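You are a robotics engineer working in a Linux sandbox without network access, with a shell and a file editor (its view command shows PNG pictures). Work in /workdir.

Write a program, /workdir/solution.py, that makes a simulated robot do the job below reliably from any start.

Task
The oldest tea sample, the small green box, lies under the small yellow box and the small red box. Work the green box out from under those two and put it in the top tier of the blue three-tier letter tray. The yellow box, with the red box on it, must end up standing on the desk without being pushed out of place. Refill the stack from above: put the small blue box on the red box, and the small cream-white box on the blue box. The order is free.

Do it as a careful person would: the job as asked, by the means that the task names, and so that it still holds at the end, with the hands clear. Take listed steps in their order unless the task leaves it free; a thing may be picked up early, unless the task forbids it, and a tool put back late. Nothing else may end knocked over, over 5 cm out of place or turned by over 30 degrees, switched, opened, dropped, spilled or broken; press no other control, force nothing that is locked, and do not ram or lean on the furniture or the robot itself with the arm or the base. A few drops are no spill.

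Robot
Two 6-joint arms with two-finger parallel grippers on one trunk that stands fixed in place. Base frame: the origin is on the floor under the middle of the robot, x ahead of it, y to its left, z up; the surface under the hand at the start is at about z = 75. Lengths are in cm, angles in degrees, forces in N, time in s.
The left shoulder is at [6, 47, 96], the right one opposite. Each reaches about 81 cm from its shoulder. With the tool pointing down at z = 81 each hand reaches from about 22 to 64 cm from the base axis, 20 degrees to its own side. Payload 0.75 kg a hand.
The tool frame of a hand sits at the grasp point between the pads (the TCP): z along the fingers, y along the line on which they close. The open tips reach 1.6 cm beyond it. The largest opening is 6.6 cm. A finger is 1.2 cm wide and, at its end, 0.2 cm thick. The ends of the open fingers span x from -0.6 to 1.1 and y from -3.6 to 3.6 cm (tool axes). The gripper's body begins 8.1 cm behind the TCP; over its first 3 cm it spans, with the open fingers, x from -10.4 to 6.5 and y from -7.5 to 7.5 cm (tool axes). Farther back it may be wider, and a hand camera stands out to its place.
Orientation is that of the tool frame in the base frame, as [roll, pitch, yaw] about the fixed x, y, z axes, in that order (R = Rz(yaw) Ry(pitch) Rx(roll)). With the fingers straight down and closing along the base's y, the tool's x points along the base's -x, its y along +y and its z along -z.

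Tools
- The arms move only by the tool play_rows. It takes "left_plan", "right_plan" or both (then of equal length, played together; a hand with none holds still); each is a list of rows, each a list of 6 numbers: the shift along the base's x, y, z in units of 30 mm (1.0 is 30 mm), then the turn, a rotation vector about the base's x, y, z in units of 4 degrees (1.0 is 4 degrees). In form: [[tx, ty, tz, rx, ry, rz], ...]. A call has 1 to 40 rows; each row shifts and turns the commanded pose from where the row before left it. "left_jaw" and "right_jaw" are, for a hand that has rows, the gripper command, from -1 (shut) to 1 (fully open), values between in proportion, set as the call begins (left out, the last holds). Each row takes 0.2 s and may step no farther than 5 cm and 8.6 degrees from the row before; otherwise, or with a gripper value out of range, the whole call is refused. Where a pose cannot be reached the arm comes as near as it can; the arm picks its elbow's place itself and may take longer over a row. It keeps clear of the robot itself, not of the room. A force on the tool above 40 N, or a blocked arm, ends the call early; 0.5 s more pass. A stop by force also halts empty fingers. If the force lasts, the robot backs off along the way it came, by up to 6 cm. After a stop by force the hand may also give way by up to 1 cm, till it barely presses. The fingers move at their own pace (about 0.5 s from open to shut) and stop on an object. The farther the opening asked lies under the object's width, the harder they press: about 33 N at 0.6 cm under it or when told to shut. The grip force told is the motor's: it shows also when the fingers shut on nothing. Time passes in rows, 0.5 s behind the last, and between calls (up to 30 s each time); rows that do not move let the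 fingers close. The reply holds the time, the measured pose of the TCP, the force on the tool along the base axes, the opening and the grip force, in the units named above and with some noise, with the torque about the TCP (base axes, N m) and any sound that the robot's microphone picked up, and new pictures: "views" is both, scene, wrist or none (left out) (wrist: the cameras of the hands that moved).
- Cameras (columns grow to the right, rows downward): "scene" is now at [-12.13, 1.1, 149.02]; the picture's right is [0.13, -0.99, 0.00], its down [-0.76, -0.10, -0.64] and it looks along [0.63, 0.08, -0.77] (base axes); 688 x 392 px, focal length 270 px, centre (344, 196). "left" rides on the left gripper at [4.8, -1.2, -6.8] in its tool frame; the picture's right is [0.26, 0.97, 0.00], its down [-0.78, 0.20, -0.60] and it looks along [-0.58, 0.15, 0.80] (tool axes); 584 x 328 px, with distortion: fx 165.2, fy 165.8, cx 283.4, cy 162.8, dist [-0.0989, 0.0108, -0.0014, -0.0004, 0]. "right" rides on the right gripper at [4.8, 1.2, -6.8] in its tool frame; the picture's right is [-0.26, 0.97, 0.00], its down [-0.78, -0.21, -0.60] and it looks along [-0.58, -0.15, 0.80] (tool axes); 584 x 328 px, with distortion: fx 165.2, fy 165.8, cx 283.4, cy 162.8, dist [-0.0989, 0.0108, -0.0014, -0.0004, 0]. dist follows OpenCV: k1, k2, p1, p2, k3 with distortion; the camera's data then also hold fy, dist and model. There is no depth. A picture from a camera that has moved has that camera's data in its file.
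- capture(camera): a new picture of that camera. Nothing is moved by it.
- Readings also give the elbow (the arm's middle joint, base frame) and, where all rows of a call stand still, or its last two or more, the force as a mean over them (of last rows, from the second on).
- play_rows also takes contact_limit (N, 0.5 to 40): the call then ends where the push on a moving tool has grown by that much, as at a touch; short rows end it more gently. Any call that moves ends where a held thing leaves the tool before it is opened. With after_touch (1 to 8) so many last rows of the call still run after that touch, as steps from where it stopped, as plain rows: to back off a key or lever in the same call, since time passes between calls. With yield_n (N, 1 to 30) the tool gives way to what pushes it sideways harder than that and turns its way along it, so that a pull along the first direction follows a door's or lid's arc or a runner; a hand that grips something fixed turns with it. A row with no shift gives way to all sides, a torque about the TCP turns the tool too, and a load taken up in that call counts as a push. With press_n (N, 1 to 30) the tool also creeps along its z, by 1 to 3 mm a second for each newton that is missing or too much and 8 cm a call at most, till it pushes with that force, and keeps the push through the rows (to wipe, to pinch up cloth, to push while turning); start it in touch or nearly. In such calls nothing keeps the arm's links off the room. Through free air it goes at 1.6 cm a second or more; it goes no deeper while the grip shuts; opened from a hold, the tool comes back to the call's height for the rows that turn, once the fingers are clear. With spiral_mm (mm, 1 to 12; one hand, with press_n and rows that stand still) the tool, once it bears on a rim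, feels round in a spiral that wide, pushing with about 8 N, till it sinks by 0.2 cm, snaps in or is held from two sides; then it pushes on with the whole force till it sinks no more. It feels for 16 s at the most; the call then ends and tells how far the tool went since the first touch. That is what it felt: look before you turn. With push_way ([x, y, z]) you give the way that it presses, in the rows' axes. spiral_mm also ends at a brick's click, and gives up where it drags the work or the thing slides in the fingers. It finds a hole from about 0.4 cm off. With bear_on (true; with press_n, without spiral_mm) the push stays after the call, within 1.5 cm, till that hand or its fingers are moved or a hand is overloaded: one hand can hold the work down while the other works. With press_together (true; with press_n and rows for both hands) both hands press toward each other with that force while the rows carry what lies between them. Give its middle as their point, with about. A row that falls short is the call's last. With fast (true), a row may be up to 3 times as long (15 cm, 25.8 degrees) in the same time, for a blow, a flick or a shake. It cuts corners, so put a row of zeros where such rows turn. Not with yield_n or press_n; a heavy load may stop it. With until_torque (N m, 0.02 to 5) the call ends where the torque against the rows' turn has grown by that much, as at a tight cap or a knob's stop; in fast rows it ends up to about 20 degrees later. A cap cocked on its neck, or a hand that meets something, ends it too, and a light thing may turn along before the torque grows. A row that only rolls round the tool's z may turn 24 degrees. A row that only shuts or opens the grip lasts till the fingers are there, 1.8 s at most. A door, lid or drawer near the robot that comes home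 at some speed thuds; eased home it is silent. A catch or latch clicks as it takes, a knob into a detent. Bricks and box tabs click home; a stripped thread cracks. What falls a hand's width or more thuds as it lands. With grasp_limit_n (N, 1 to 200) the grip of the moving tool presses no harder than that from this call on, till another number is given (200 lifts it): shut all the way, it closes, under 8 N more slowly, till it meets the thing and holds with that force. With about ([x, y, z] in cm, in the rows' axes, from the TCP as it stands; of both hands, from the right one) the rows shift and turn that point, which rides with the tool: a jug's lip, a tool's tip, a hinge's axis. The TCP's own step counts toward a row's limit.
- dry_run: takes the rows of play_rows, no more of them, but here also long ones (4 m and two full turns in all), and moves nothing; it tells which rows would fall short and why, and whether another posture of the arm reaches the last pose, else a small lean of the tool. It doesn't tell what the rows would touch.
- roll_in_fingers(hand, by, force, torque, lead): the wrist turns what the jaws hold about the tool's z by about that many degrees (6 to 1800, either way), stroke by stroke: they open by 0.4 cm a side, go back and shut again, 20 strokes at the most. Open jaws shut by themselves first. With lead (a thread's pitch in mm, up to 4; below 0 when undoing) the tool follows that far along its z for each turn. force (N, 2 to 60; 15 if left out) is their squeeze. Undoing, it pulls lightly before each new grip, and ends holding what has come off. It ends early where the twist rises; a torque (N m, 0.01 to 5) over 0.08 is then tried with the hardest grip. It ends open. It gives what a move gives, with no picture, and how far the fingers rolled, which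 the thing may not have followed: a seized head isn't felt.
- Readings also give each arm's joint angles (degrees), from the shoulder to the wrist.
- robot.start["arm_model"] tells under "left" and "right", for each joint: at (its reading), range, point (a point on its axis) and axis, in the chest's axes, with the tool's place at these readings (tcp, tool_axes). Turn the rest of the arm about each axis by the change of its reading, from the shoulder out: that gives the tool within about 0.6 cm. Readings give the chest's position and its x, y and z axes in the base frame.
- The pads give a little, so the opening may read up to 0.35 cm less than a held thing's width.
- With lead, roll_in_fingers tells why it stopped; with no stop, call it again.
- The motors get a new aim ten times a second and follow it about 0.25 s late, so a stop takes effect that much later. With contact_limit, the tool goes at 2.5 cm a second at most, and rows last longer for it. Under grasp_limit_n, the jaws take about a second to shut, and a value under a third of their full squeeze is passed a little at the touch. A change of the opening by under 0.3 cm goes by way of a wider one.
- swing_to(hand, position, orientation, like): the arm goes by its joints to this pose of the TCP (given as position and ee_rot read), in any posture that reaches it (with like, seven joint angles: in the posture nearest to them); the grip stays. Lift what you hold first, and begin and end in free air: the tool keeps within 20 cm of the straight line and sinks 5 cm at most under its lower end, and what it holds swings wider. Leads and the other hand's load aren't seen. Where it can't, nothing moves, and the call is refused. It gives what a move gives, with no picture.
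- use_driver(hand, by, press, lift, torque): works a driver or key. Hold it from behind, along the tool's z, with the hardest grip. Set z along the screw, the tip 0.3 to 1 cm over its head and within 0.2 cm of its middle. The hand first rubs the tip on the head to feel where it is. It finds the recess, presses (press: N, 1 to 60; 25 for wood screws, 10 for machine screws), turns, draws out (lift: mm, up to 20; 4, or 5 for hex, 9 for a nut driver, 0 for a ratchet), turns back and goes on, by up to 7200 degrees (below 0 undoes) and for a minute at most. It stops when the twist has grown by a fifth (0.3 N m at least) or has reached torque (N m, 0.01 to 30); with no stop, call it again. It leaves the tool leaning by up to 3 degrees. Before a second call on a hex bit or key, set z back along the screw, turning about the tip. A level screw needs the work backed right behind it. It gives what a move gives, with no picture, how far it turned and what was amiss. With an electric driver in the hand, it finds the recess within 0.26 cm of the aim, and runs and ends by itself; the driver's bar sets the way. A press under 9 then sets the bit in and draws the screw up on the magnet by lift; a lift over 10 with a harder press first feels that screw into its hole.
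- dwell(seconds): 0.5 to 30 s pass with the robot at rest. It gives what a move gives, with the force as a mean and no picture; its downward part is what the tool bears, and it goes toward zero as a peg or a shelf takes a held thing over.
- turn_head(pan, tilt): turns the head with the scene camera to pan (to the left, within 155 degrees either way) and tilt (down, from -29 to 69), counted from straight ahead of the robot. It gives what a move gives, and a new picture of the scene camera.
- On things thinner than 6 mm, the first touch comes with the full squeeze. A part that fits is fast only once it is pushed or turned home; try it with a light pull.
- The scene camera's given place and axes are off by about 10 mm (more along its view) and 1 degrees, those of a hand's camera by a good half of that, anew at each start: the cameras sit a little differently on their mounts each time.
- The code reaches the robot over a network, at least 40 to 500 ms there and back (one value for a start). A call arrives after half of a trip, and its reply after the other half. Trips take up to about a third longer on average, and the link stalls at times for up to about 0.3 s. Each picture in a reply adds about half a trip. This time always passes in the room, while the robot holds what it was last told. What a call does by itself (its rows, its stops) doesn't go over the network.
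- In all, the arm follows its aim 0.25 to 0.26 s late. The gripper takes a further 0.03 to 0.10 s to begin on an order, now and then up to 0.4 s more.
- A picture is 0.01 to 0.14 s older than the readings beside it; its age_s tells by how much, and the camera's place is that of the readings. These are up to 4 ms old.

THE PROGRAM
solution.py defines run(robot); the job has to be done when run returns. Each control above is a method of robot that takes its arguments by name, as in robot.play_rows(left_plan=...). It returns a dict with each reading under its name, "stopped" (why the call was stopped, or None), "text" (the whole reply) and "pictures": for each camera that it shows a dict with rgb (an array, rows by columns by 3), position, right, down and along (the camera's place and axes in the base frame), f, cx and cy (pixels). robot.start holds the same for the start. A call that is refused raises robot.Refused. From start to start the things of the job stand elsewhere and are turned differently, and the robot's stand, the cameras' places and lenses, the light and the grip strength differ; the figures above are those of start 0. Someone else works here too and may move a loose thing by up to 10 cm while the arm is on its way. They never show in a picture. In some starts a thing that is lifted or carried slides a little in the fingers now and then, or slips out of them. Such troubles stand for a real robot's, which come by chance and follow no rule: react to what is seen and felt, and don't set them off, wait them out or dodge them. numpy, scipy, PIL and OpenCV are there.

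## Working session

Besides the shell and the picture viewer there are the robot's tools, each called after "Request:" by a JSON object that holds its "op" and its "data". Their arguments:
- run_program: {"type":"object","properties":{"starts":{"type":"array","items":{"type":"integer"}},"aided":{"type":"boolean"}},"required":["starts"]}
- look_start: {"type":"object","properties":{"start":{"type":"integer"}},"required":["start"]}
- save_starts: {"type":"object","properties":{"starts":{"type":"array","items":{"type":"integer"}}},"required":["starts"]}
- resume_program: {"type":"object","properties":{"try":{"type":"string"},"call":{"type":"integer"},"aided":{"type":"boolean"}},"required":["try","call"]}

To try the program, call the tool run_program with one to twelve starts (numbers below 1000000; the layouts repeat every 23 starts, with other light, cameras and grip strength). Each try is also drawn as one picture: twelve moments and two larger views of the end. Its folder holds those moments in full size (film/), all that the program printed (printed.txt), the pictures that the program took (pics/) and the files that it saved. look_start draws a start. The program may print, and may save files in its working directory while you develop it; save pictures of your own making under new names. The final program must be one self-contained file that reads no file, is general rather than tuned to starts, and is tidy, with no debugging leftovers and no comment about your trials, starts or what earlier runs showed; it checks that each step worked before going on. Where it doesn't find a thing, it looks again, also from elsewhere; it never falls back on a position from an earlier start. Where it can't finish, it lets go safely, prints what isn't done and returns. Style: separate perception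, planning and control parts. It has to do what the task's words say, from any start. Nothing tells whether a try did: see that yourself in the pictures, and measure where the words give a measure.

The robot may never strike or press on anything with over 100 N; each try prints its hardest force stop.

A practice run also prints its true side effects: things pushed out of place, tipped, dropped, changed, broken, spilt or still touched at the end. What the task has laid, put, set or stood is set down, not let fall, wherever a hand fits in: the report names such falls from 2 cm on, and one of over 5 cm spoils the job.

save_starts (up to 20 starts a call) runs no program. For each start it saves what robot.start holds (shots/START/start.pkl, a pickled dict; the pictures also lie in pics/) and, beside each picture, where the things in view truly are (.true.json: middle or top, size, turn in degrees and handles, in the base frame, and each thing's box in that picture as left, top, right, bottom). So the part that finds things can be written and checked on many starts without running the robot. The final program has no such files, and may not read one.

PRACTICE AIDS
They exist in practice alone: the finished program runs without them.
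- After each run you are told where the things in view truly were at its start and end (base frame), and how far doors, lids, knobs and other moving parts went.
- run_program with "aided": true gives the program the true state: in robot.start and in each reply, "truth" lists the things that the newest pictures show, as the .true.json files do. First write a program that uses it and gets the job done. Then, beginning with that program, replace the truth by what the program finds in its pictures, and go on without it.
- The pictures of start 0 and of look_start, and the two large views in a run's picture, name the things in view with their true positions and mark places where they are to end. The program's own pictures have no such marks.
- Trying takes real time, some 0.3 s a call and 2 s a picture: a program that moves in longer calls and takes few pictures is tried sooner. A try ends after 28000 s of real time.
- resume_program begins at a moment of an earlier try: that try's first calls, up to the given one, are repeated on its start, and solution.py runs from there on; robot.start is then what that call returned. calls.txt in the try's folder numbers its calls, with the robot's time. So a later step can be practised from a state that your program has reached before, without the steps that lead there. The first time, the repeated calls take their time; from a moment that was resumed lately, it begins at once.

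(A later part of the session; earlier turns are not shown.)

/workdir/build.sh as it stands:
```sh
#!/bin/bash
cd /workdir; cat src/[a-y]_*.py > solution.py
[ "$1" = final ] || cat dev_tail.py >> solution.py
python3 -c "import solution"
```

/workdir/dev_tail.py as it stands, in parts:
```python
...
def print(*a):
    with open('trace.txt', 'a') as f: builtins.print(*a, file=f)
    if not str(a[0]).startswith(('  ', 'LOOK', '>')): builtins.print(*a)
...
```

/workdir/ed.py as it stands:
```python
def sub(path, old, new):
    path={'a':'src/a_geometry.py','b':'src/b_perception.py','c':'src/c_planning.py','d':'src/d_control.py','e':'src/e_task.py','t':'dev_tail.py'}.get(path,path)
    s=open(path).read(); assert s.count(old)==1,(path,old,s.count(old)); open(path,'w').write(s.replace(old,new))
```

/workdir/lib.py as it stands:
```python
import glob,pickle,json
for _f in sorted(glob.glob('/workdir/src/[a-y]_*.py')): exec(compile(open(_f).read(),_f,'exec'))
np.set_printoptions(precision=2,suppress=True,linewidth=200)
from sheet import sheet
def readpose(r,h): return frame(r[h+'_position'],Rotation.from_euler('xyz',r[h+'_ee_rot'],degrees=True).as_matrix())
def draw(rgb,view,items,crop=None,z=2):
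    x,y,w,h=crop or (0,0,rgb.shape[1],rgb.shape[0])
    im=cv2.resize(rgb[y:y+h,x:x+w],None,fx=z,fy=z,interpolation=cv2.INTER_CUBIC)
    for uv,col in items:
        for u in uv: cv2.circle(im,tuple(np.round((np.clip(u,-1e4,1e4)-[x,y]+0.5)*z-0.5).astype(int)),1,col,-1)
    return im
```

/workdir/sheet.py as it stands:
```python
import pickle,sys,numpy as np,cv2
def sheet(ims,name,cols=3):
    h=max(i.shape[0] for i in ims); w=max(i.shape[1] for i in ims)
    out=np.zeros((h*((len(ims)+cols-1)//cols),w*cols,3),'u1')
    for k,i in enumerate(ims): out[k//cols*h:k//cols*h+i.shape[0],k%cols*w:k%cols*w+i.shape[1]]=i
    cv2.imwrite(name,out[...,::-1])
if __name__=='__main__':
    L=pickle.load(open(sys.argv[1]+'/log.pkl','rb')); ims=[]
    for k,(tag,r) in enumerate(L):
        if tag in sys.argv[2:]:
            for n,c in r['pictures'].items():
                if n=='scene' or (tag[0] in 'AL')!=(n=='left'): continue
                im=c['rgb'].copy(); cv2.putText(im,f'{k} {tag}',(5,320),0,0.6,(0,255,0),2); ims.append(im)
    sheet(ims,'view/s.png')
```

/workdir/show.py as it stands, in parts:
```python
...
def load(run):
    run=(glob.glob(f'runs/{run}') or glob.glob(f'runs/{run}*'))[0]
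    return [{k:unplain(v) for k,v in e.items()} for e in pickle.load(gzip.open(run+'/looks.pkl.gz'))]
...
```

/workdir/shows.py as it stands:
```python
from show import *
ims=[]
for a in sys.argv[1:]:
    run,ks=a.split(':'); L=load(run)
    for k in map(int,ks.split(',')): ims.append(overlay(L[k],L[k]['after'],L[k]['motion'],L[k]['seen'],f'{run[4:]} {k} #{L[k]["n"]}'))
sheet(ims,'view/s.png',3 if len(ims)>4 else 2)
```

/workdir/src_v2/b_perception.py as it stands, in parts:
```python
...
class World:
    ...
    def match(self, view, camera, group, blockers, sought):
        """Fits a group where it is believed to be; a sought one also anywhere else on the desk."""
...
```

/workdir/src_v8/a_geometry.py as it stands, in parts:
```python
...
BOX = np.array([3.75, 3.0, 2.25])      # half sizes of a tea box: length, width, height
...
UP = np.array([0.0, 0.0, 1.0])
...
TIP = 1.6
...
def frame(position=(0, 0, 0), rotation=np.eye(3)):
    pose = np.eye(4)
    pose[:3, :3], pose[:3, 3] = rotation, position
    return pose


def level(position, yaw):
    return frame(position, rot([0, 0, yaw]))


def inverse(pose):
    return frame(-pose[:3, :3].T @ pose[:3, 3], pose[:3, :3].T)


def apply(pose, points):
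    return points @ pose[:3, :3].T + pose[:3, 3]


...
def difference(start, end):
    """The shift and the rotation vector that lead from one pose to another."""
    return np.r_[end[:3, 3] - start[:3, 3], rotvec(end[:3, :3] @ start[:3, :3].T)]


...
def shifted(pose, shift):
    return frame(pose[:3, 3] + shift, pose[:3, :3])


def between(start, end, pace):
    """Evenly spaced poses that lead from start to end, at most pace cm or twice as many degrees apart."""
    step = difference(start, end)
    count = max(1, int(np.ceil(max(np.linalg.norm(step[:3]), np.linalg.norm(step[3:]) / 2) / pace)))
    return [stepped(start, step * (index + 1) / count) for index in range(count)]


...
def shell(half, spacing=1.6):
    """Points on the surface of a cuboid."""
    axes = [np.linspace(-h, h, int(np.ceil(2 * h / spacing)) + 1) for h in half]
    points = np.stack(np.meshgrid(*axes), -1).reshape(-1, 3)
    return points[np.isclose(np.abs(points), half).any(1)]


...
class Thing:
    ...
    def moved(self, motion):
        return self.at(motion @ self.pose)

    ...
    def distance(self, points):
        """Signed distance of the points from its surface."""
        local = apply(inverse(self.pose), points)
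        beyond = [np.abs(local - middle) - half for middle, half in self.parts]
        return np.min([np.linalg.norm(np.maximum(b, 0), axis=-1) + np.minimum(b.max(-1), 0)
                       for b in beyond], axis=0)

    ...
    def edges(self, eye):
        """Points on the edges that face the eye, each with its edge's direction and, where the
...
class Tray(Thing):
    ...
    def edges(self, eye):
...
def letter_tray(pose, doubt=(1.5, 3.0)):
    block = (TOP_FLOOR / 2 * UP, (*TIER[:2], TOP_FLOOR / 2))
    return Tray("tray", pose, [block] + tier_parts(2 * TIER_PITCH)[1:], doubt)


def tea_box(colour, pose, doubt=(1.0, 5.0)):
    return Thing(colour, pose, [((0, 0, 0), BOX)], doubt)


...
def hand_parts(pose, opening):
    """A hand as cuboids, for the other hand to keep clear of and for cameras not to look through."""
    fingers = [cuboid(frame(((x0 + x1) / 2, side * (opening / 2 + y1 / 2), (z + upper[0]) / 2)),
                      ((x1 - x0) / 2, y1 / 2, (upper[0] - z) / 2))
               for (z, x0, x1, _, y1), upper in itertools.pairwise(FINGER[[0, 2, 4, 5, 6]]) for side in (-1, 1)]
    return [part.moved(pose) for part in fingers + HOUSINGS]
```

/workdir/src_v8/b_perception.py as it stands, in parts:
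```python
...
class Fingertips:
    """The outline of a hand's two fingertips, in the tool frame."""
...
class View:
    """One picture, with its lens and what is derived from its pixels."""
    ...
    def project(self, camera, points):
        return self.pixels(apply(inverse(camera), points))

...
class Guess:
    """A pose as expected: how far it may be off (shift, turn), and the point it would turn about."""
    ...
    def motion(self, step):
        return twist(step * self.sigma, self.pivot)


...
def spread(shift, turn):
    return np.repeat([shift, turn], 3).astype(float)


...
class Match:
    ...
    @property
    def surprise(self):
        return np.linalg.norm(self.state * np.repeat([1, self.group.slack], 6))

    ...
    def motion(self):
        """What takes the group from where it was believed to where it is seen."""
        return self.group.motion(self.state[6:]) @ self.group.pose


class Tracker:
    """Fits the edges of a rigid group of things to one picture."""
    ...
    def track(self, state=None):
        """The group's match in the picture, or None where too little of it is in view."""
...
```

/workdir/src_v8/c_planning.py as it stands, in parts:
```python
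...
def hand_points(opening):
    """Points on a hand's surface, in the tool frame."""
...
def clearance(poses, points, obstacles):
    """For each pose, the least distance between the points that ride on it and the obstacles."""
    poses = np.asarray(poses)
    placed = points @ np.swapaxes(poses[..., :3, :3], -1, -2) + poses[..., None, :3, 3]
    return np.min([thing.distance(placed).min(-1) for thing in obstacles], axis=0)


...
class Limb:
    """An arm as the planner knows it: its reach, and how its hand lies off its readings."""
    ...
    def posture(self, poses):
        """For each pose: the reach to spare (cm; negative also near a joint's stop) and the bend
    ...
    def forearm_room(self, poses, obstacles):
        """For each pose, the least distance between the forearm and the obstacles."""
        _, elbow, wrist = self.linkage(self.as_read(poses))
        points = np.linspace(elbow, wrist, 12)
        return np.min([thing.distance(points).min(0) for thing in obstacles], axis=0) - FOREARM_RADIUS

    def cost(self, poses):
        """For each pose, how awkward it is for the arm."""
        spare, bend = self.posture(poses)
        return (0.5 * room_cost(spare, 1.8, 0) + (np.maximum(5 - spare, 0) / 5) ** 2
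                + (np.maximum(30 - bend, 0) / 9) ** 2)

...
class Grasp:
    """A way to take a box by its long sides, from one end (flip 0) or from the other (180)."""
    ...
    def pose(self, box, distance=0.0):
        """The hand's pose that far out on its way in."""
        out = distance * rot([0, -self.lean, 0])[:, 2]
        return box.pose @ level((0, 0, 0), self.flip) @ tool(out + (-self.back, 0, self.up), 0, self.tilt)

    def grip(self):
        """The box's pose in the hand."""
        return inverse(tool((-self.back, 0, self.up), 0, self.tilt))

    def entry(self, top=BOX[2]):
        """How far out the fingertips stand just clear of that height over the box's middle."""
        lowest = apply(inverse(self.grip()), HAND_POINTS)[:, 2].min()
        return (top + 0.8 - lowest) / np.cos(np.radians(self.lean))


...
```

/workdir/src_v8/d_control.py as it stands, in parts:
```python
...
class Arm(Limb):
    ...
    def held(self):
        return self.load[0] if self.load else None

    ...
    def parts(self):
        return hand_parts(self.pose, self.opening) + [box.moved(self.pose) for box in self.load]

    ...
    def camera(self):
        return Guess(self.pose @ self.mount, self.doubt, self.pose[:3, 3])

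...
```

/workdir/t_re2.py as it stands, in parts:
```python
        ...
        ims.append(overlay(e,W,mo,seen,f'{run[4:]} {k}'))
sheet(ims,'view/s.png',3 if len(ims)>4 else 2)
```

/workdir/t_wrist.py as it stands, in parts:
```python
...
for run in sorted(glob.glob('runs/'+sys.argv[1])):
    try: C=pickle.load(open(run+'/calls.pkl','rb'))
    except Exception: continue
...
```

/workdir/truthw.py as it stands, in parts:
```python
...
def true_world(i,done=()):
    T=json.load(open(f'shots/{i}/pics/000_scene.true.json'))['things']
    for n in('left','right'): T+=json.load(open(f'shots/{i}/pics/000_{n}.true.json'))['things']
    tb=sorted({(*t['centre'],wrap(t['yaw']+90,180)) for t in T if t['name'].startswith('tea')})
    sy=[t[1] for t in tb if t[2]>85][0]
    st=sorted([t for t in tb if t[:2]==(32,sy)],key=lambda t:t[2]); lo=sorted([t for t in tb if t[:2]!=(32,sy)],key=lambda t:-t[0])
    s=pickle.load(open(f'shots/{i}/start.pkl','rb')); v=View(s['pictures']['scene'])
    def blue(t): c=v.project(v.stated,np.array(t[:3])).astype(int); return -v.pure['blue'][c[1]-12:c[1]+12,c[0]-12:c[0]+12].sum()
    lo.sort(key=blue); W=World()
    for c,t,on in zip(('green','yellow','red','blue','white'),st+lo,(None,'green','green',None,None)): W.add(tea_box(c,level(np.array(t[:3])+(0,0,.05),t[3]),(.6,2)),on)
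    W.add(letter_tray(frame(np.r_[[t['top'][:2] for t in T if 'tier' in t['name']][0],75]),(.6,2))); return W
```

Request:
{"op": "resume_program", "data": {"try": "026_start106", "call": 18, "aided": true}}

```text
start 106: the program ran to its end; ended at 62 s after 9 calls; force stops 0; side effects: sample a2 was pushed out of place; sample a2 is still touched; picture: runs/029_start106/film.png
truly, at the start (base frame, cm): tea sample box middle [32.0, 5.8, 77.2], turned -90.0 degrees; out-tray stack upper tier top [65.0, 2.5, 97.0], turned -90.0 degrees; tea sample box middle [41.2, -13.4, 77.2], turned -99.0 degrees; tea sample box middle [32.0, 5.8, 86.2], turned -90.0 degrees; tea sample box middle [23.2, -13.4, 77.2], turned 121.0 degrees; tea sample box middle [32.0, 5.8, 81.7], turned -90.0 degrees; tied bundle of flat boxes middle [42.5, 36.0, 82.5], turned -86.0 degrees; red ledger middle [65.0, 3.0, 87.4], turned -90.0 degrees; out-tray stack middle [65.0, 2.5, 88.3], turned -90.0 degrees; flat gift box middle [43.4, 34.6, 77.8], turned -94.0 degrees
truly, at the end (base frame, cm): tea sample box middle [32.0, 5.7, 77.2], turned -90.0 degrees; out-tray stack upper tier top [65.0, 2.5, 97.0], turned -90.0 degrees; tea sample box middle [41.2, -13.4, 77.2], turned -99.0 degrees; tea sample box middle [35.9, 5.6, 88.6], turned -90.0 degrees; tea sample box middle [23.2, -13.4, 77.2], turned 121.0 degrees; tea sample box middle [36.0, 5.5, 84.1], turned -90.0 degrees; red ledger middle [65.0, 3.0, 87.4], turned -90.0 degrees; out-tray stack middle [65.0, 2.5, 88.3], turned -90.0 degrees; flat gift box middle [43.4, 34.6, 77.8], turned -94.0 degrees; tied bundle of flat boxes middle [42.5, 36.0, 82.5], turned -86.0 degrees; flat gift box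 middle [42.4, 35.3, 76.2], turned -90.0 degrees; flat gift box middle [42.5, 35.6, 75.4], turned -90.0 degrees; flat gift box middle [43.4, 36.1, 77.0], turned -87.0 degrees
48.5 [32.53, 5.75, 83.53] 6.6 None
50.6 [32.52, 5.77, 83.44] 5.81 None
52.6 [32.68, 5.63, 85.66] 5.81 None
53.6 [32.69, 5.63, 85.68] 5.81 None
56.0 [35.92, 6.05, 85.0] 5.81 None
57.1 [36.07, 5.93, 85.11] 5.81 None
58.5 [36.38, 5.65, 85.72] 5.81 None
59.4 [36.4, 5.63, 85.76] 5.81 None
[32.0, 5.7, 77.2] 0
[35.9, 5.6, 88.6] 1
[36.0, 5.5, 84.1] 1
```

```bash
cd /workdir && ./build.sh && cat > t_hold.py <<'E'
from lib import *
L,R=Limb('left'),Limb('right')
mount=frame((4.8,-1.2,-6.8))
def study(HOLD,EASE,PULL=PULL):
    out=[]
    for y in (0.8,5.8):
        home=level((32,y,DESK+BOX[2]),0)
        green=tea_box('green',home); yellow=tea_box('yellow',shifted(home,4.5*UP)); red=tea_box('red',shifted(home,9*UP))
        h0=HOLD.pose(yellow); h1=shifted(h0,EASE); hd=HOLD.pose(green)
        stations=[home@s@inverse(PULL.grip()) for s in [np.eye(4)]+WAY_OUT+WAY_UP]
        path=[PULL.pose(green,d) for d in np.linspace(PULL.entry()+5.5,0,8)]
        for a,b in itertools.pairwise(stations): path+=between(a,b,0.7)
        pts=hand_points(5.9)
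        hh=clearance(path,pts,hand_parts(h1,5.9))
        hb=[clearance(path,pts,[b.at(shifted(b.pose,EASE-s*UP)) for b in (yellow,red)]).min() for s in (0,min(1.5,EASE[2]))]
        gpath=[p@PULL.grip() for p in path[8:]]
        gl=clearance(gpath,BOX_POINTS,hand_parts(h1,5.9)).min()
        body=np.vstack([apply(p.pose,shell(p.parts[0][1],0.5)) for p in HOUSINGS])
        hr=clearance([h0],body,[red])[0]
        cam=(h0@mount)[2,3]-red.top
        lc=L.cost([HOLD.pose(yellow,HOLD.entry(3*BOX[2])+5.5),h0,h1,hd]); sp,bend=L.posture([h0,h1,hd])
        fr=L.forearm_room([h0,h1,hd],[CLUTTER.moved(frame(home[:3,3])),letter_tray(frame((65,2.5,75)))]).min()
        out.append('hands %.1f@%d load %.1f/%.1f green-lefthand %.1f body-red %.1f cam %.1f cost %.1f spare %.1f fore %.1f'%(hh.min(),hh.argmin(),*hb,gl,hr,cam,lc.max(),sp.min(),fr))
    print(HOLD.tilt,HOLD.back,HOLD.up,EASE,'bite %.2f'%-tea_box('y',HOLD.grip()).distance(TIP*UP),out[0],'|',out[1][-30:])
if __name__=='__main__':
    study(HOLD,EASE)
    for tilt,back in ((-10,-0.5),(-15,-0.5),(-20,-0.5),(-25,-0.5),(-30,-0.5),(-20,-1.0),(-30,-1.0)):
        for up in (1.1,0.7):
            for e in ((3.8,0,1.2),(2.6,0,1.2)):
                study(Grasp(0,tilt,back,up,0),np.array(e))
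E
python3 t_hold.py
```

```text
-10 -0.5 1.7 [3.8 0.  2. ] bite 2.13 hands 3.1@5 load 1.3/1.0 green-lefthand 1.9 body-red 2.0 cam 2.5 cost 1.0 spare 1.6 fore 10.7 | 5 cost 0.0 spare 5.5 fore 10.7
-10 -0.5 1.1 [3.8 0.  1.2] bite 1.77 hands 2.7@17 load 1.2/0.8 green-lefthand 1.3 body-red 1.4 cam 1.9 cost 1.0 spare 1.9 fore 10.4 | 9 cost 0.0 spare 5.8 fore 10.4
-10 -0.5 1.1 [2.6 0.  1.2] bite 1.77 hands 1.5@16 load 0.0/-0.1 green-lefthand 0.9 body-red 1.4 cam 1.9 cost 1.0 spare 2.5 fore 11.6 | 9 cost 0.0 spare 6.5 fore 11.6
-10 -0.5 0.7 [3.8 0.  1.2] bite 1.37 hands 2.6@17 load 1.2/0.8 green-lefthand 1.3 body-red 1.0 cam 1.5 cost 1.0 spare 1.9 fore 10.3 | 5 cost 0.0 spare 5.8 fore 10.3
-10 -0.5 0.7 [2.6 0.  1.2] bite 1.37 hands 1.4@16 load 0.0/-0.1 green-lefthand 0.9 body-red 1.0 cam 1.5 cost 1.0 spare 2.6 fore 11.5 | 5 cost 0.0 spare 6.6 fore 11.5
-15 -0.5 1.1 [3.8 0.  1.2] bite 1.80 hands 3.1@28 load 1.2/0.8 green-lefthand 1.3 body-red 1.2 cam 2.2 cost 2.2 spare 0.9 fore 8.7 | .2 cost 0.0 spare 4.7 fore 8.7
-15 -0.5 1.1 [2.6 0.  1.2] bite 1.80 hands 2.0@28 load 0.0/-0.1 green-lefthand 0.9 body-red 1.2 cam 2.2 cost 2.2 spare 1.6 fore 9.8 | .2 cost 0.0 spare 5.5 fore 9.8
-15 -0.5 0.7 [3.8 0.  1.2] bite 1.40 hands 2.9@28 load 1.2/0.8 green-lefthand 1.3 body-red 0.8 cam 1.8 cost 2.2 spare 0.9 fore 8.6 | .8 cost 0.0 spare 4.8 fore 8.6
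-15 -0.5 0.7 [2.6 0.  1.2] bite 1.40 hands 1.9@28 load 0.0/-0.1 green-lefthand 0.9 body-red 0.8 cam 1.8 cost 2.2 spare 1.7 fore 9.8 | .8 cost 0.0 spare 5.6 fore 9.8
-20 -0.5 1.1 [3.8 0.  1.2] bite 1.85 hands 3.1@28 load 1.2/0.8 green-lefthand 1.4 body-red 1.1 cam 2.4 cost 14.6 spare -0.1 fore 6.9 | .4 cost 0.1 spare 3.7 fore 6.9
-20 -0.5 1.1 [2.6 0.  1.2] bite 1.85 hands 2.0@28 load 0.0/-0.1 green-lefthand 1.0 body-red 1.1 cam 2.4 cost 14.6 spare 0.7 fore 8.1 | .4 cost 0.1 spare 4.5 fore 8.1
-20 -0.5 0.7 [3.8 0.  1.2] bite 1.45 hands 3.0@27 load 1.2/0.8 green-lefthand 1.3 body-red 0.7 cam 2.0 cost 14.6 spare -0.0 fore 6.9 | .0 cost 0.1 spare 3.8 fore 6.9
-20 -0.5 0.7 [2.6 0.  1.2] bite 1.45 hands 2.0@27 load 0.0/-0.1 green-lefthand 0.9 body-red 0.7 cam 2.0 cost 14.6 spare 0.7 fore 8.1 | .0 cost 0.1 spare 4.5 fore 8.1
-25 -0.5 1.1 [3.8 0.  1.2] bite 1.90 hands 3.0@28 load 1.2/0.8 green-lefthand 1.4 body-red 1.0 cam 2.5 cost 53.6 spare -2.2 fore 5.3 | .5 cost 0.3 spare 2.7 fore 5.3
-25 -0.5 1.1 [2.6 0.  1.2] bite 1.90 hands 1.9@28 load 0.0/-0.1 green-lefthand 1.0 body-red 1.0 cam 2.5 cost 30.7 spare -0.3 fore 6.5 | .5 cost 0.3 spare 3.5 fore 6.5
-25 -0.5 0.7 [3.8 0.  1.2] bite 1.50 hands 3.0@27 load 1.2/0.8 green-lefthand 1.3 body-red 0.7 cam 2.1 cost 38.3 spare -1.5 fore 5.2 | .1 cost 0.3 spare 2.7 fore 5.2
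-25 -0.5 0.7 [2.6 0.  1.2] bite 1.50 hands 1.9@27 load 0.0/-0.1 green-lefthand 0.9 body-red 0.7 cam 2.1 cost 30.7 spare -0.2 fore 6.4 | .1 cost 0.3 spare 3.6 fore 6.4
-30 -0.5 1.1 [3.8 0.  1.2] bite 1.96 hands 2.9@28 load 1.2/0.8 green-lefthand 1.5 body-red 1.0 cam 2.6 cost 64.7 spare -2.6 fore 3.7 | .6 cost 0.4 spare 1.7 fore 3.7
-30 -0.5 1.1 [2.6 0.  1.2] bite 1.96 hands 1.9@28 load 0.0/-0.1 green-lefthand 1.1 body-red 1.0 cam 2.6 cost 63.9 spare -2.6 fore 4.9 | .6 cost 0.4 spare 2.5 fore 4.9
-30 -0.5 0.7 [3.8 0.  1.2] bite 1.56 hands 2.9@28 load 1.2/0.8 green-lefthand 1.4 body-red 0.6 cam 2.2 cost 69.7 spare -2.8 fore 3.7 | .2 cost 0.4 spare 1.8 fore 3.7
-30 -0.5 0.7 [2.6 0.  1.2] bite 1.56 hands 1.9@28 load 0.0/-0.1 green-lefthand 1.0 body-red 0.6 cam 2.2 cost 68.9 spare -2.8 fore 4.9 | .2 cost 0.4 spare 2.6 fore 4.9
-20 -1.0 1.1 [3.8 0.  1.2] bite 1.85 hands 3.5@28 load 1.2/0.8 green-lefthand 1.4 body-red 1.3 cam 2.4 cost 21.0 spare -0.4 fore 6.4 | .4 cost 0.2 spare 3.4 fore 6.4
-20 -1.0 1.1 [2.6 0.  1.2] bite 1.85 hands 2.4@28 load 0.0/-0.1 green-lefthand 1.1 body-red 1.3 cam 2.4 cost 21.0 spare 0.4 fore 7.6 | .4 cost 0.2 spare 4.2 fore 7.6
-20 -1.0 0.7 [3.8 0.  1.2] bite 1.45 hands 3.5@27 load 1.2/0.8 green-lefthand 1.4 body-red 0.9 cam 2.0 cost 21.0 spare -0.3 fore 6.4 | .0 cost 0.2 spare 3.4 fore 6.4
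-20 -1.0 0.7 [2.6 0.  1.2] bite 1.45 hands 2.4@27 load 0.0/-0.1 green-lefthand 1.0 body-red 0.9 cam 2.0 cost 21.0 spare 0.4 fore 7.6 | .0 cost 0.2 spare 4.2 fore 7.6
-30 -1.0 1.1 [3.8 0.  1.2] bite 1.96 hands 3.4@28 load 1.2/0.8 green-lefthand 1.6 body-red 1.2 cam 2.6 cost 65.1 spare -2.6 fore 3.2 | .6 cost 0.6 spare 1.4 fore 3.2
-30 -1.0 1.1 [2.6 0.  1.2] bite 1.96 hands 2.3@28 load 0.0/-0.1 green-lefthand 1.3 body-red 1.2 cam 2.6 cost 64.2 spare -2.6 fore 4.4 | .6 cost 0.6 spare 2.2 fore 4.4
-30 -1.0 0.7 [3.8 0.  1.2] bite 1.56 hands 3.4@27 load 1.2/0.8 green-lefthand 1.4 body-red 0.9 cam 2.2 cost 70.0 spare -2.8 fore 3.2 | .2 cost 0.6 spare 1.4 fore 3.2
-30 -1.0 0.7 [2.6 0.  1.2] bite 1.56 hands 2.3@28 load 0.0/-0.1 green-lefthand 1.1 body-red 0.9 cam 2.2 cost 69.2 spare -2.8 fore 4.4 | .2 cost 0.6 spare 2.2 fore 4.4
```

```bash
cd /workdir && cat > /tmp/e1.py <<'E'
from ed import sub
sub('e','HOLD = Grasp(0, -10, -0.5, 1.7, 0) ','HOLD = Grasp(0, -10, -0.5, 1.0, 0) ')
sub('e','EASE = np.array([3.8, 0, 2.0])','EASE = np.array([3.8, 0, 1.4])')
sub('d','''        """How far the fingertips reach in over the sides of the held box."""
        return -self.held.distance(TIP * UP)''','''        """How far the fingertips reach down over the sides of the held box."""
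        return BOX[2] - apply(inverse(self.held.pose), TIP * UP)[2]''')
sub('e','LEAST_BITE = 1.3 ','LEAST_BITE = 1.9 ')
E
cp /tmp/e1.py ./_e.py && python3 _e.py && ./build.sh && grep -n "bite" src/*.py dev_fault.py; cat dev_fault.py; python3 shows.py 026_start116:0 ; sed -n 1,30p runs/026_start116/trace.txt | cut -c1-150; ls runs/026_start116/pics | head -20; ls runs/026_start117/pics | head -20
```

```text
src/d_control.py:59:    def bite(self):
src/e_task.py:303:        if holder.bite < LEAST_BITE and (rest := self.refuge()) is not None:
dev_fault.py:40:    if _fault and _fault['colour'] == 'bite' and _fault['phase'] in [f.function for f in _i.stack(0)]:
dev_fault.py:42:        else: _fault.clear(); _low[0] = True; print('FAULT low bite')
dev_fault.py:45:_bite = Arm.bite.fget
dev_fault.py:46:def _bite2(self):
dev_fault.py:48:    return 0.5 if low else _bite(self)
dev_fault.py:49:Arm.bite = property(_bite2)

# ---- development: drops a box on purpose, to test the recovery
FAULTS = FAULT_LIST
_fault = {}
_follow = Arm.follow
def _follow2(self, aims, **options):
    import inspect as _i
    if self.load and _fault and self.held.colour == _fault['colour']:
        names = [f.function for f in _i.stack(0)]
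        if _fault['phase'] in names and len(aims) > _fault['least']:
            if _fault['skip'] > 0:
                _fault['skip'] -= 1
            else:
                k = max(1, int(_fault['share'] * (len(aims) - 1))); _fault.clear()
                _follow(self, aims[:k + 1], **options)
                print('FAULT drop', self.held.colour, 'at', (self.pose @ self.held.pose)[:3, 3])
                self.robot.play_rows(**{self.side + '_plan': [STILL] * 6, self.side + '_jaw': 1})
                self.robot.play_rows(**{self.side + '_plan': [STILL] * 6, self.side + '_jaw': -1})
                self.send([STILL] * 2)
                print('FAULT recaught')
                aims = aims[k:]
    return _follow(self, aims, **options)
Arm.follow = _follow2
_follow3 = Arm.follow
def _follow4(self, aims, **options):
    import inspect as _i
    if self.load and _fault and 'swing' + self.held.colour == _fault['colour'] and _fault['phase'] in [f.function for f in _i.stack(0)] and len(aims) > _fault['least']:
        if _fault['skip'] > 0: _fault['skip'] -= 1
        else:
            _fault.clear(); print('FAULT swing')
            self.robot.play_rows(**{self.side + '_plan': [STILL] * 10, self.side + '_jaw': -1}, grasp_limit_n=1)
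            self.robot.play_rows(**{self.side + '_plan': [STILL] * 6, self.side + '_jaw': -1}, grasp_limit_n=15)
            self.send([STILL] * 2)
    return _follow3(self, aims, **options)
Arm.follow = _follow4
_refit3 = refit_load
def refit_load(view, mount, boxes):
    import inspect as _i
    out = _refit3(view, mount, boxes)
    if _fault and _fault['colour'] == 'bite' and _fault['phase'] in [f.function for f in _i.stack(0)]:
        if _fault['skip'] > 0: _fault['skip'] -= 1
        else: _fault.clear(); _low[0] = True; print('FAULT low bite')
    return out
_low = [False]
_bite = Arm.bite.fget
def _bite2(self):
    low, _low[0] = _low[0], False
    return 0.5 if low else _bite(self)
Arm.bite = property(_bite2)
_run3 = run
def run(robot):
    rng = np.random.default_rng(int(robot.start['pictures']['scene']['rgb'].sum()))
    c, p, least, skip = FAULTS[rng.integers(len(FAULTS))]
    _fault.clear(); _fault.update(colour=c, phase=p, least=least, skip=skip, share=rng.uniform(0.1, 1.0))
    _run3(robot)
> work
> calibrate left
  #1 t3 l n4 to (27.33 14.21 109.83 az14.9 t-0.2) miss [-0.16 -0.09  0.06] [ 0.3  0.1 -0.4] F[ 10. -16.   8.] w6.60  
> TROUBLE calibrate the left camera does not show its fingertips clearly
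the left camera does not show its fingertips clearly
> calibrate left
  #3 t6 l n4 to (28.17 16.14 109.90 az29.5 t-0.2) miss [ 0.15  0.04 -0.06] [ 0.2 -0.3  0.1] F[ 10. -15.   7.] w6.60  
> TROUBLE calibrate the left camera does not show its fingertips clearly
the left camera does not show its fingertips clearly
> calibrate left
  #5 t9 l n4 to (29.31 18.20 109.85 az44.7 t0.2) miss [-0.07 -0.01 -0.01] [ 0.1 -0.3 -0.3] F[ 11. -14.   8.] w6.60  
> TROUBLE calibrate the left camera does not show its fingertips clearly
the left camera does not show its fingertips clearly
> calibrate left
  #7 t13 l n4 to (30.24 20.21 109.84 az59.5 t0.5) miss [0.1  0.08 0.02] [ 0.1 -0.1  0.1] F[ 11. -14.   8.] w6.60  
> TROUBLE calibrate the left camera does not show its fingertips clearly
the left camera does not show its fingertips clearly
> calibrate left
> calibrate right
> search 
  #9 t18 l n13 to (32.00 31.00 107.00 az-0.0 t0.0) miss [-0.06 -0.01  0.26] [-0.4  1.3  0.6] F[12. -8.  6.] w6.60  
  #10 t22 r n10 to (30.00 -33.00 107.00 az-0.0 t0.0) miss [-0.21 -0.04  0.58] [ 0.4  0.5 -0. ] F[11.  7.  8.] w6.60  
LOOK 0 #11 [ 1.29  0.19 -1.57 -0.51  0.4   0.26] green[s0.96 n54 31.0 7.6 1] blue[s1.00 n45 39.9 -4.8 143] white[s0.92 n26 23.1 -7.0 21] tray[s0.96 n1
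  #12 t33 r n11 to (34.00 -9.00 101.00 az-0.0 t-5.0) miss [ 0.24 -0.25 -0.82] [-0.3 -0.9 -0.3] F[-12. -17.  -8.] w6.60  
LOOK 1 #13 [-0.23  0.59  0.67  1.47  3.98  0.06] green[s0.96 n91 31.8 7.2 0] blue[s0.99 n21 40.8 -5.3 142] white[s1.00 n21 23.9 -7.5 21] tray[s0.89 n5
> ease
> stand_by
  #14 t40 r n17 to (24.14 7.13 90.79 az0.5 t50.0) miss [-0.11 -0.31 -0.46] [-1.6  0.1  0.6] F[0. 4. 5.] w6.60  
LOOK 2 #15 [ 0.68 -0.65 -0.81 -1.67 -1.07 -4.43] tray[s0.97 n86 64.9 4.1 1] green[s0.98 n49 31.7 7.2 1] blue[s1.00 n31 40.7 -5.2 143] white[s1.00 n27 
  #16 t46 l n11 to (32.30 7.20 96.45 az0.5 t-10.0) miss [ 0.06  0.16 -0.57] [ 0.2 -0.2 -0.1] F[-11.  15.  -4.] w6.60  
000_left.json
000_left.png
000_right.json
000_right.png
000_scene.json
000_scene.png
002_left.json
002_left.png
005_left.json
005_left.png
007_left.json
007_left.png
010_left.json
010_left.png
014_scene.json
014_scene.png
017_right.json
017_right.png
020_right.json
020_right.png
000_left.json
000_left.png
000_right.json
000_right.png
000_scene.json
000_scene.png
002_right.json
002_right.png
005_right.json
005_right.png
007_right.json
007_right.png
010_right.json
010_right.png
012_right.json
012_right.png
016_scene.json
016_scene.png
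019_right.json
019_right.png
```

```bash
cd /workdir && cat runs/026_start116/pics/002_left.json | head -c 900; cat > t_cal.py <<'E'
from lib import *
import sys
from PIL import Image
def pic(path):
    p=json.load(open(path[:-4]+'.json')); p['rgb']=np.array(Image.open(path).convert('RGB')); return p
def start_of(run):
    return pickle.load(open(run+'/calls.pkl','rb'))[0][2]
def fit(path,side,run):
    v0=View(pic(run+'/pics/000_%s.png'%side)); mount=inverse(readpose(start_of(run),side))@v0.stated
    v=View(pic(path)); camera=Guess(mount,spread(0.45,0.55),mount[:3,3])
    tr=Tracker(v,camera,[Fingertips(6.6)],STANDING)
    ms=[m for m in (tr.track() for _ in range(4)) if m]
    b=max(ms,key=lambda m:m.seen); M=camera.motion(b.state[:6])@mount
    return v,b,M,mount
if __name__=='__main__':
    ims=[]
    for run,side in (('runs/026_start116','left'),('runs/026_start117','right')):
        for path in sorted(glob.glob(run+'/pics/*_%s.png'%side))[:6 if side=='right' else 5]:
            v,b,M,mount=fit(path,side,run)
            print(path,'support %.2f seen %.0f traced %.2f'%(b.support,b.seen,b.traced),difference(mount,M))
            if len([i for i in ims])<12 and path[-13:].lstrip('/')[:3] in ('000','002','012','010'):
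                p=Fingertips(6.6).edges(M[:3,3])[0]
                ims.append(draw(pic(path)['rgb'],v,[(v.project(M,p),(0,255,0))],(130,90,300,160),2))
    sheet(ims,'view/s.png',3)
E
python3 t_cal.py
```

```text
{"position": [22.9, 11.64, 116.65], "right": [-0.4891, 0.8721, 0.0147], "down": [0.7043, 0.3849, 0.5964], "along": [0.5145, 0.302, -0.8026], "f": 165.2, "cx": 283.4, "cy": 162.8, "fy": 165.8, "dist": [-0.0989, 0.0108, -0.0014, -0.0004, 0], "model": "radial", "age_s": 0.048}runs/026_start116/pics/000_left.png support 0.78 seen 41 traced 1.00 [-0.76 -0.02 -0.24  0.29 -0.22 -0.45]
runs/026_start116/pics/002_left.png support 0.53 seen 31 traced 1.00 [-0.76 -0.03 -0.25  0.22 -0.26 -0.46]
runs/026_start116/pics/005_left.png support 0.80 seen 43 traced 0.98 [-0.76 -0.01 -0.22  0.33 -0.24 -0.43]
runs/026_start116/pics/007_left.png support 0.55 seen 32 traced 0.98 [-0.77 -0.04 -0.22  0.17 -0.21 -0.4 ]
runs/026_start116/pics/010_left.png support 0.95 seen 44 traced 0.97 [-0.76 -0.01 -0.23  0.3  -0.24 -0.33]
runs/026_start117/pics/000_right.png support 0.73 seen 28 traced 1.00 [-0.39  0.73 -0.81 -0.24 -0.06  0.08]
runs/026_start117/pics/002_right.png support 0.73 seen 33 traced 1.00 [-0.37  0.76 -0.82 -0.11 -0.19  0.06]
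runs/026_start117/pics/005_right.png support 0.32 seen 12 traced 1.00 [-0.37  0.71 -0.81 -0.29 -0.2  -0.02]
runs/026_start117/pics/007_right.png support 0.64 seen 24 traced 0.98 [-0.38  0.71 -0.81 -0.29 -0.16  0.01]
runs/026_start117/pics/010_right.png support 0.75 seen 28 traced 0.98 [-0.39  0.71 -0.82 -0.31 -0.09  0.01]
runs/026_start117/pics/012_right.png support 0.98 seen 46 traced 0.98 [-0.37  0.7  -0.82 -0.37 -0.17 -0.  ]
```

View /workdir/view/s.png

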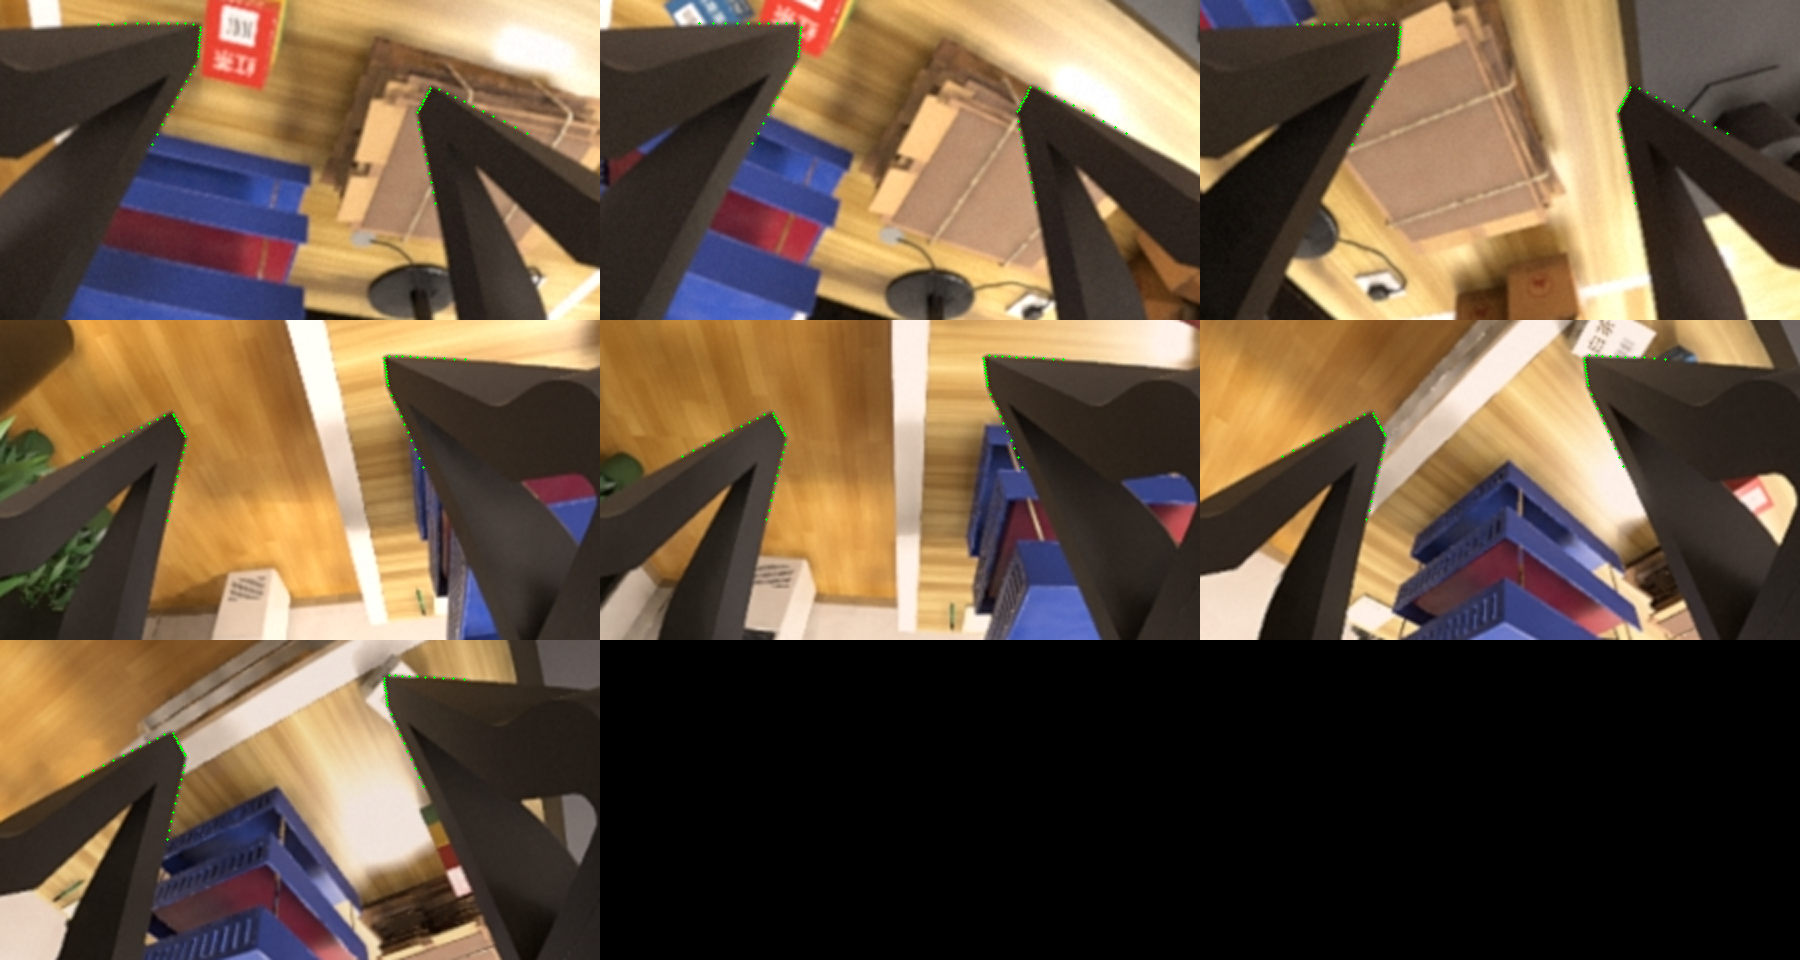

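```bash
cd /workdir && ls shots | wc -l; ls shots | tr '\n' ' '; cat > t_cal2.py <<'E'
from t_cal import *
from multiprocessing import Pool
def one(a):
    kind,path,side=a
    if kind=='run':
        v=View(pic(path+'/pics/000_%s.png'%side)); mount=inverse(readpose(start_of(path),side))@v.stated
    else:
        s=pickle.load(open(path+'/start.pkl','rb')); v=View(s['pictures'][side]); mount=inverse(readpose(s,side))@v.stated
    camera=Guess(mount,spread(0.45,0.55),mount[:3,3])
    tr=Tracker(v,camera,[Fingertips(6.6)],STANDING)
    ms=[m for m in (tr.track() for _ in range(4)) if m]
    P=Fingertips(6.6).edges(mount[:3,3])[0]
    px=[v.project(camera.motion(m.state[:6])@mount,P) for m in ms]
    b=int(np.argmax([m.traced+m.support/4 for m in ms]))
    return path,side,[(m.support,m.traced,np.abs(p-px[b]).max(),m.surprise) for m,p in zip(ms,px)],b
if __name__=='__main__':
    seen={};
    for r in sorted(glob.glob('runs/*')):
        if glob.glob(r+'/calls.pkl') and glob.glob(r+'/pics/000_left.png') and int(r[5:8]) not in (27,28,29): seen[r.split('start')[1]]=('run',r)
    for r in glob.glob('shots/*'): seen[r.split('/')[1]]=('shot',r)
    out=Pool(2).map(one,[(*v,s) for v in seen.values() for s in HANDS])
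    best=np.array([o[2][o[3]] for o in out]); print(len(out),'best: support',np.percentile(best[:,0],[0,1,5,50]),'traced',np.percentile(best[:,1],[0,1,5,50]),'surprise',best[:,3].max())
    for o in out:
        if o[2][o[3]][1]<0.9 or o[2][o[3]][0]<0.8: print(o[0],o[1],np.array(o[2][o[3]]))
    wrong=np.array([m for o in out for m in o[2] if m[2]>1.5]); print(len(wrong)); print(wrong[np.argsort(-wrong[:,1])][:12] if len(wrong) else '')
E
time python3 t_cal2.py
```

```text
23
0 1 10 11 12 13 14 15 16 17 18 19 2 20 21 22 3 4 5 6 7 8 9 204 best: support [0.55 0.73 0.87 0.98] traced [0.87 0.92 0.95 1.  ] surprise 5.74622778901876
shots/20 right [0.87 0.87 0.   1.57]
runs/023_start79 right [0.78 1.   0.   1.38]
runs/026_start116 left [0.78 1.   0.   2.06]
runs/026_start117 right [0.73 1.   0.   2.6 ]
shots/21 left [0.55 1.   0.   1.87]
shots/22 left [0.87 0.87 0.   1.77]
shots/16 right [0.7  1.   0.   2.42]
0

real	0m47.007s
user	1m16.800s
sys	0m14.600s
```

```bash
cd /workdir && cat > _e.py <<'E'
from ed import sub
sub('b','''(tracker.track() for _ in range(4))), key=lambda match: match.seen, default=None)
    return camera.motion(best.state[:6]) @ mount if best and best.support > 0.8 else None''','''(tracker.track() for _ in range(3))), key=lambda match: match.traced, default=None)
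    return camera.motion(best.state[:6]) @ mount if best and best.traced > 0.8 else None''')
E
python3 _e.py && ./build.sh && sed -n 70,105p runs/026_start106/trace.txt | cut -c1-220
```

```text
LOOK 14 #51 [ 0.07 -0.05  0.87  2.23 -1.71 -0.06] tray[s1.00 n103 65.2 2.5 1] cpu 0.2
  #52 t123 r n15 to (30.00 -33.00 107.00 az-0.0 t0.0) miss [ 0.19 -0.21  1.42] [ 0.4 -1.8 -0.1] F[11.  8.  5.] w6.60  
  #53 t127 l n11 to (34.00 8.00 103.00 az-40.0 t15.0) miss [ 0.09  0.24 -0.6 ] [0.7 1.  0. ] F[-10.  14.  -6.] w6.60  
LOOK 15 #54 [-0.25 -0.12  0.   -0.01 -0.1   0.36] tray[s0.97 n139 65.0 2.6 1] blue[s1.00 n37 41.1 -13.6 -8] white[s1.00 n50 23.2 -13.7 31] cpu 1.0
> TROUBLE search not found: green, yellow
not found: green, yellow
> search 
  #55 t132 l n11 to (32.00 31.00 107.00 az-0.0 t0.0) miss [-0.08 -0.23  0.89] [-0.4 -1.5 -0.3] F[11. -8.  5.] w6.60  
LOOK 16 #56 [ 0.62 -0.24 -0.1  -0.26 -0.39  0.52] tray[s0.92 n154 65.3 2.6 0] blue[s1.00 n27 41.2 -13.5 -9] white[s0.95 n28 23.0 -13.5 31] green[s0.74 n12 31.6 5.5 -2] cpu 2.9
  #57 t140 r n11 to (34.00 -9.00 101.00 az-0.0 t-5.0) miss [ 0.19  0.09 -0.77] [-0.9  0.  -0.3] F[-13. -18.  -7.] w6.60  
LOOK 17 #58 [ 0.1   0.21 -0.28  1.23  1.42  1.08] tray[s0.90 n60 65.1 2.4 -0] red[s0.78 n33 31.6 4.7 88] blue[s1.00 n28 41.1 -13.5 -9] white[s1.00 n24 23.2 -13.6 31] green[s0.92 n21 32.0 5.7 0] yellow[s0.78 n13 22.4 -19.
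> ease
  #59 t147 r n11 to (30.00 -33.00 107.00 az-0.0 t0.0) miss [-0.17  0.19  0.33] [0.8 0.3 0.1] F[11.  8.  4.] w6.60  
  #60 t153 l n20 to (22.40 -19.01 91.95 az87.6 t-10.0) miss [-1.78  6.53 -3.05] [ 2.4  0.3 -0.1] F[-5. 22. -1.] w6.60  
  #61 t155 l n5 to (22.40 -19.01 91.95 az87.6 t-10.0) miss [-1.55  5.59 -0.47] [-1.4 -0.5 -0.1] F[  4. -20.  -1.] w6.60  
  #62 t157 l n4 to (22.40 -19.01 91.95 az87.6 t-10.0) miss [-1.5   5.9  -1.59] [0.1 0.1 0. ] F[-5. 16. -1.] w6.60  
> TROUBLE ease the left arm did not get through
the left arm did not get through
> ease
  #63 t160 l n5 to (22.40 -19.01 91.95 az87.6 t-10.0) miss [-1.48  6.01 -3.44] [1.4 0.4 0.1] F[  7. -26.   2.] w6.60  
  #64 t162 l n5 to (22.40 -19.01 91.95 az87.6 t-10.0) miss [-1.5   5.77 -0.76] [-0.7 -0.1 -0. ] F[ 1. -5. -5.] w6.60  
  #65 t164 l n5 to (22.40 -19.01 91.95 az87.6 t-10.0) miss [-1.48  5.85 -1.46] [-0.3  0.1  0. ] F[  3. -11.   6.] w6.60  
> TROUBLE ease the left arm did not get through
the left arm did not get through
> ease
  #66 t167 l n5 to (22.40 -19.01 91.95 az87.6 t-10.0) miss [-1.43  5.85 -1.76] [ 0.  -0.   0.1] F[  4. -14.   5.] w6.60  
  #67 t169 l n5 to (22.40 -19.01 91.95 az87.6 t-10.0) miss [-1.42  5.65  0.16] [-1.3 -0.4  0. ] F[ 2. -7. -0.] w6.60  
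  #68 t171 l n4 to (22.40 -19.01 91.95 az87.6 t-10.0) miss [-1.5   5.79 -2.01] [ 0.  -0.   0.1] F[  5. -17.   4.] w6.60  
> TROUBLE ease the left arm did not get through
the left arm did not get through
> ease
  #69 t174 l n5 to (22.40 -19.01 91.95 az87.6 t-10.0) miss [-1.65  5.73 -0.78] [-0.5 -0.1 -0. ] F[ 0.  1. -6.] w6.60  
  #70 t176 l n5 to (22.40 -19.01 91.95 az87.6 t-10.0) miss [-1.71  5.98 -2.51] [0.9 0.3 0.1] F[-1.  4. -2.] w6.60  
  #71 t178 l n5 to (22.40 -19.01 91.95 az87.6 t-10.0) miss [-1.65  5.69 -0.92] [-0.8 -0.1 -0.3] F[  3. -12.  -3.] w6.60  
> TROUBLE ease the left arm did not get through
the left arm did not get through
```

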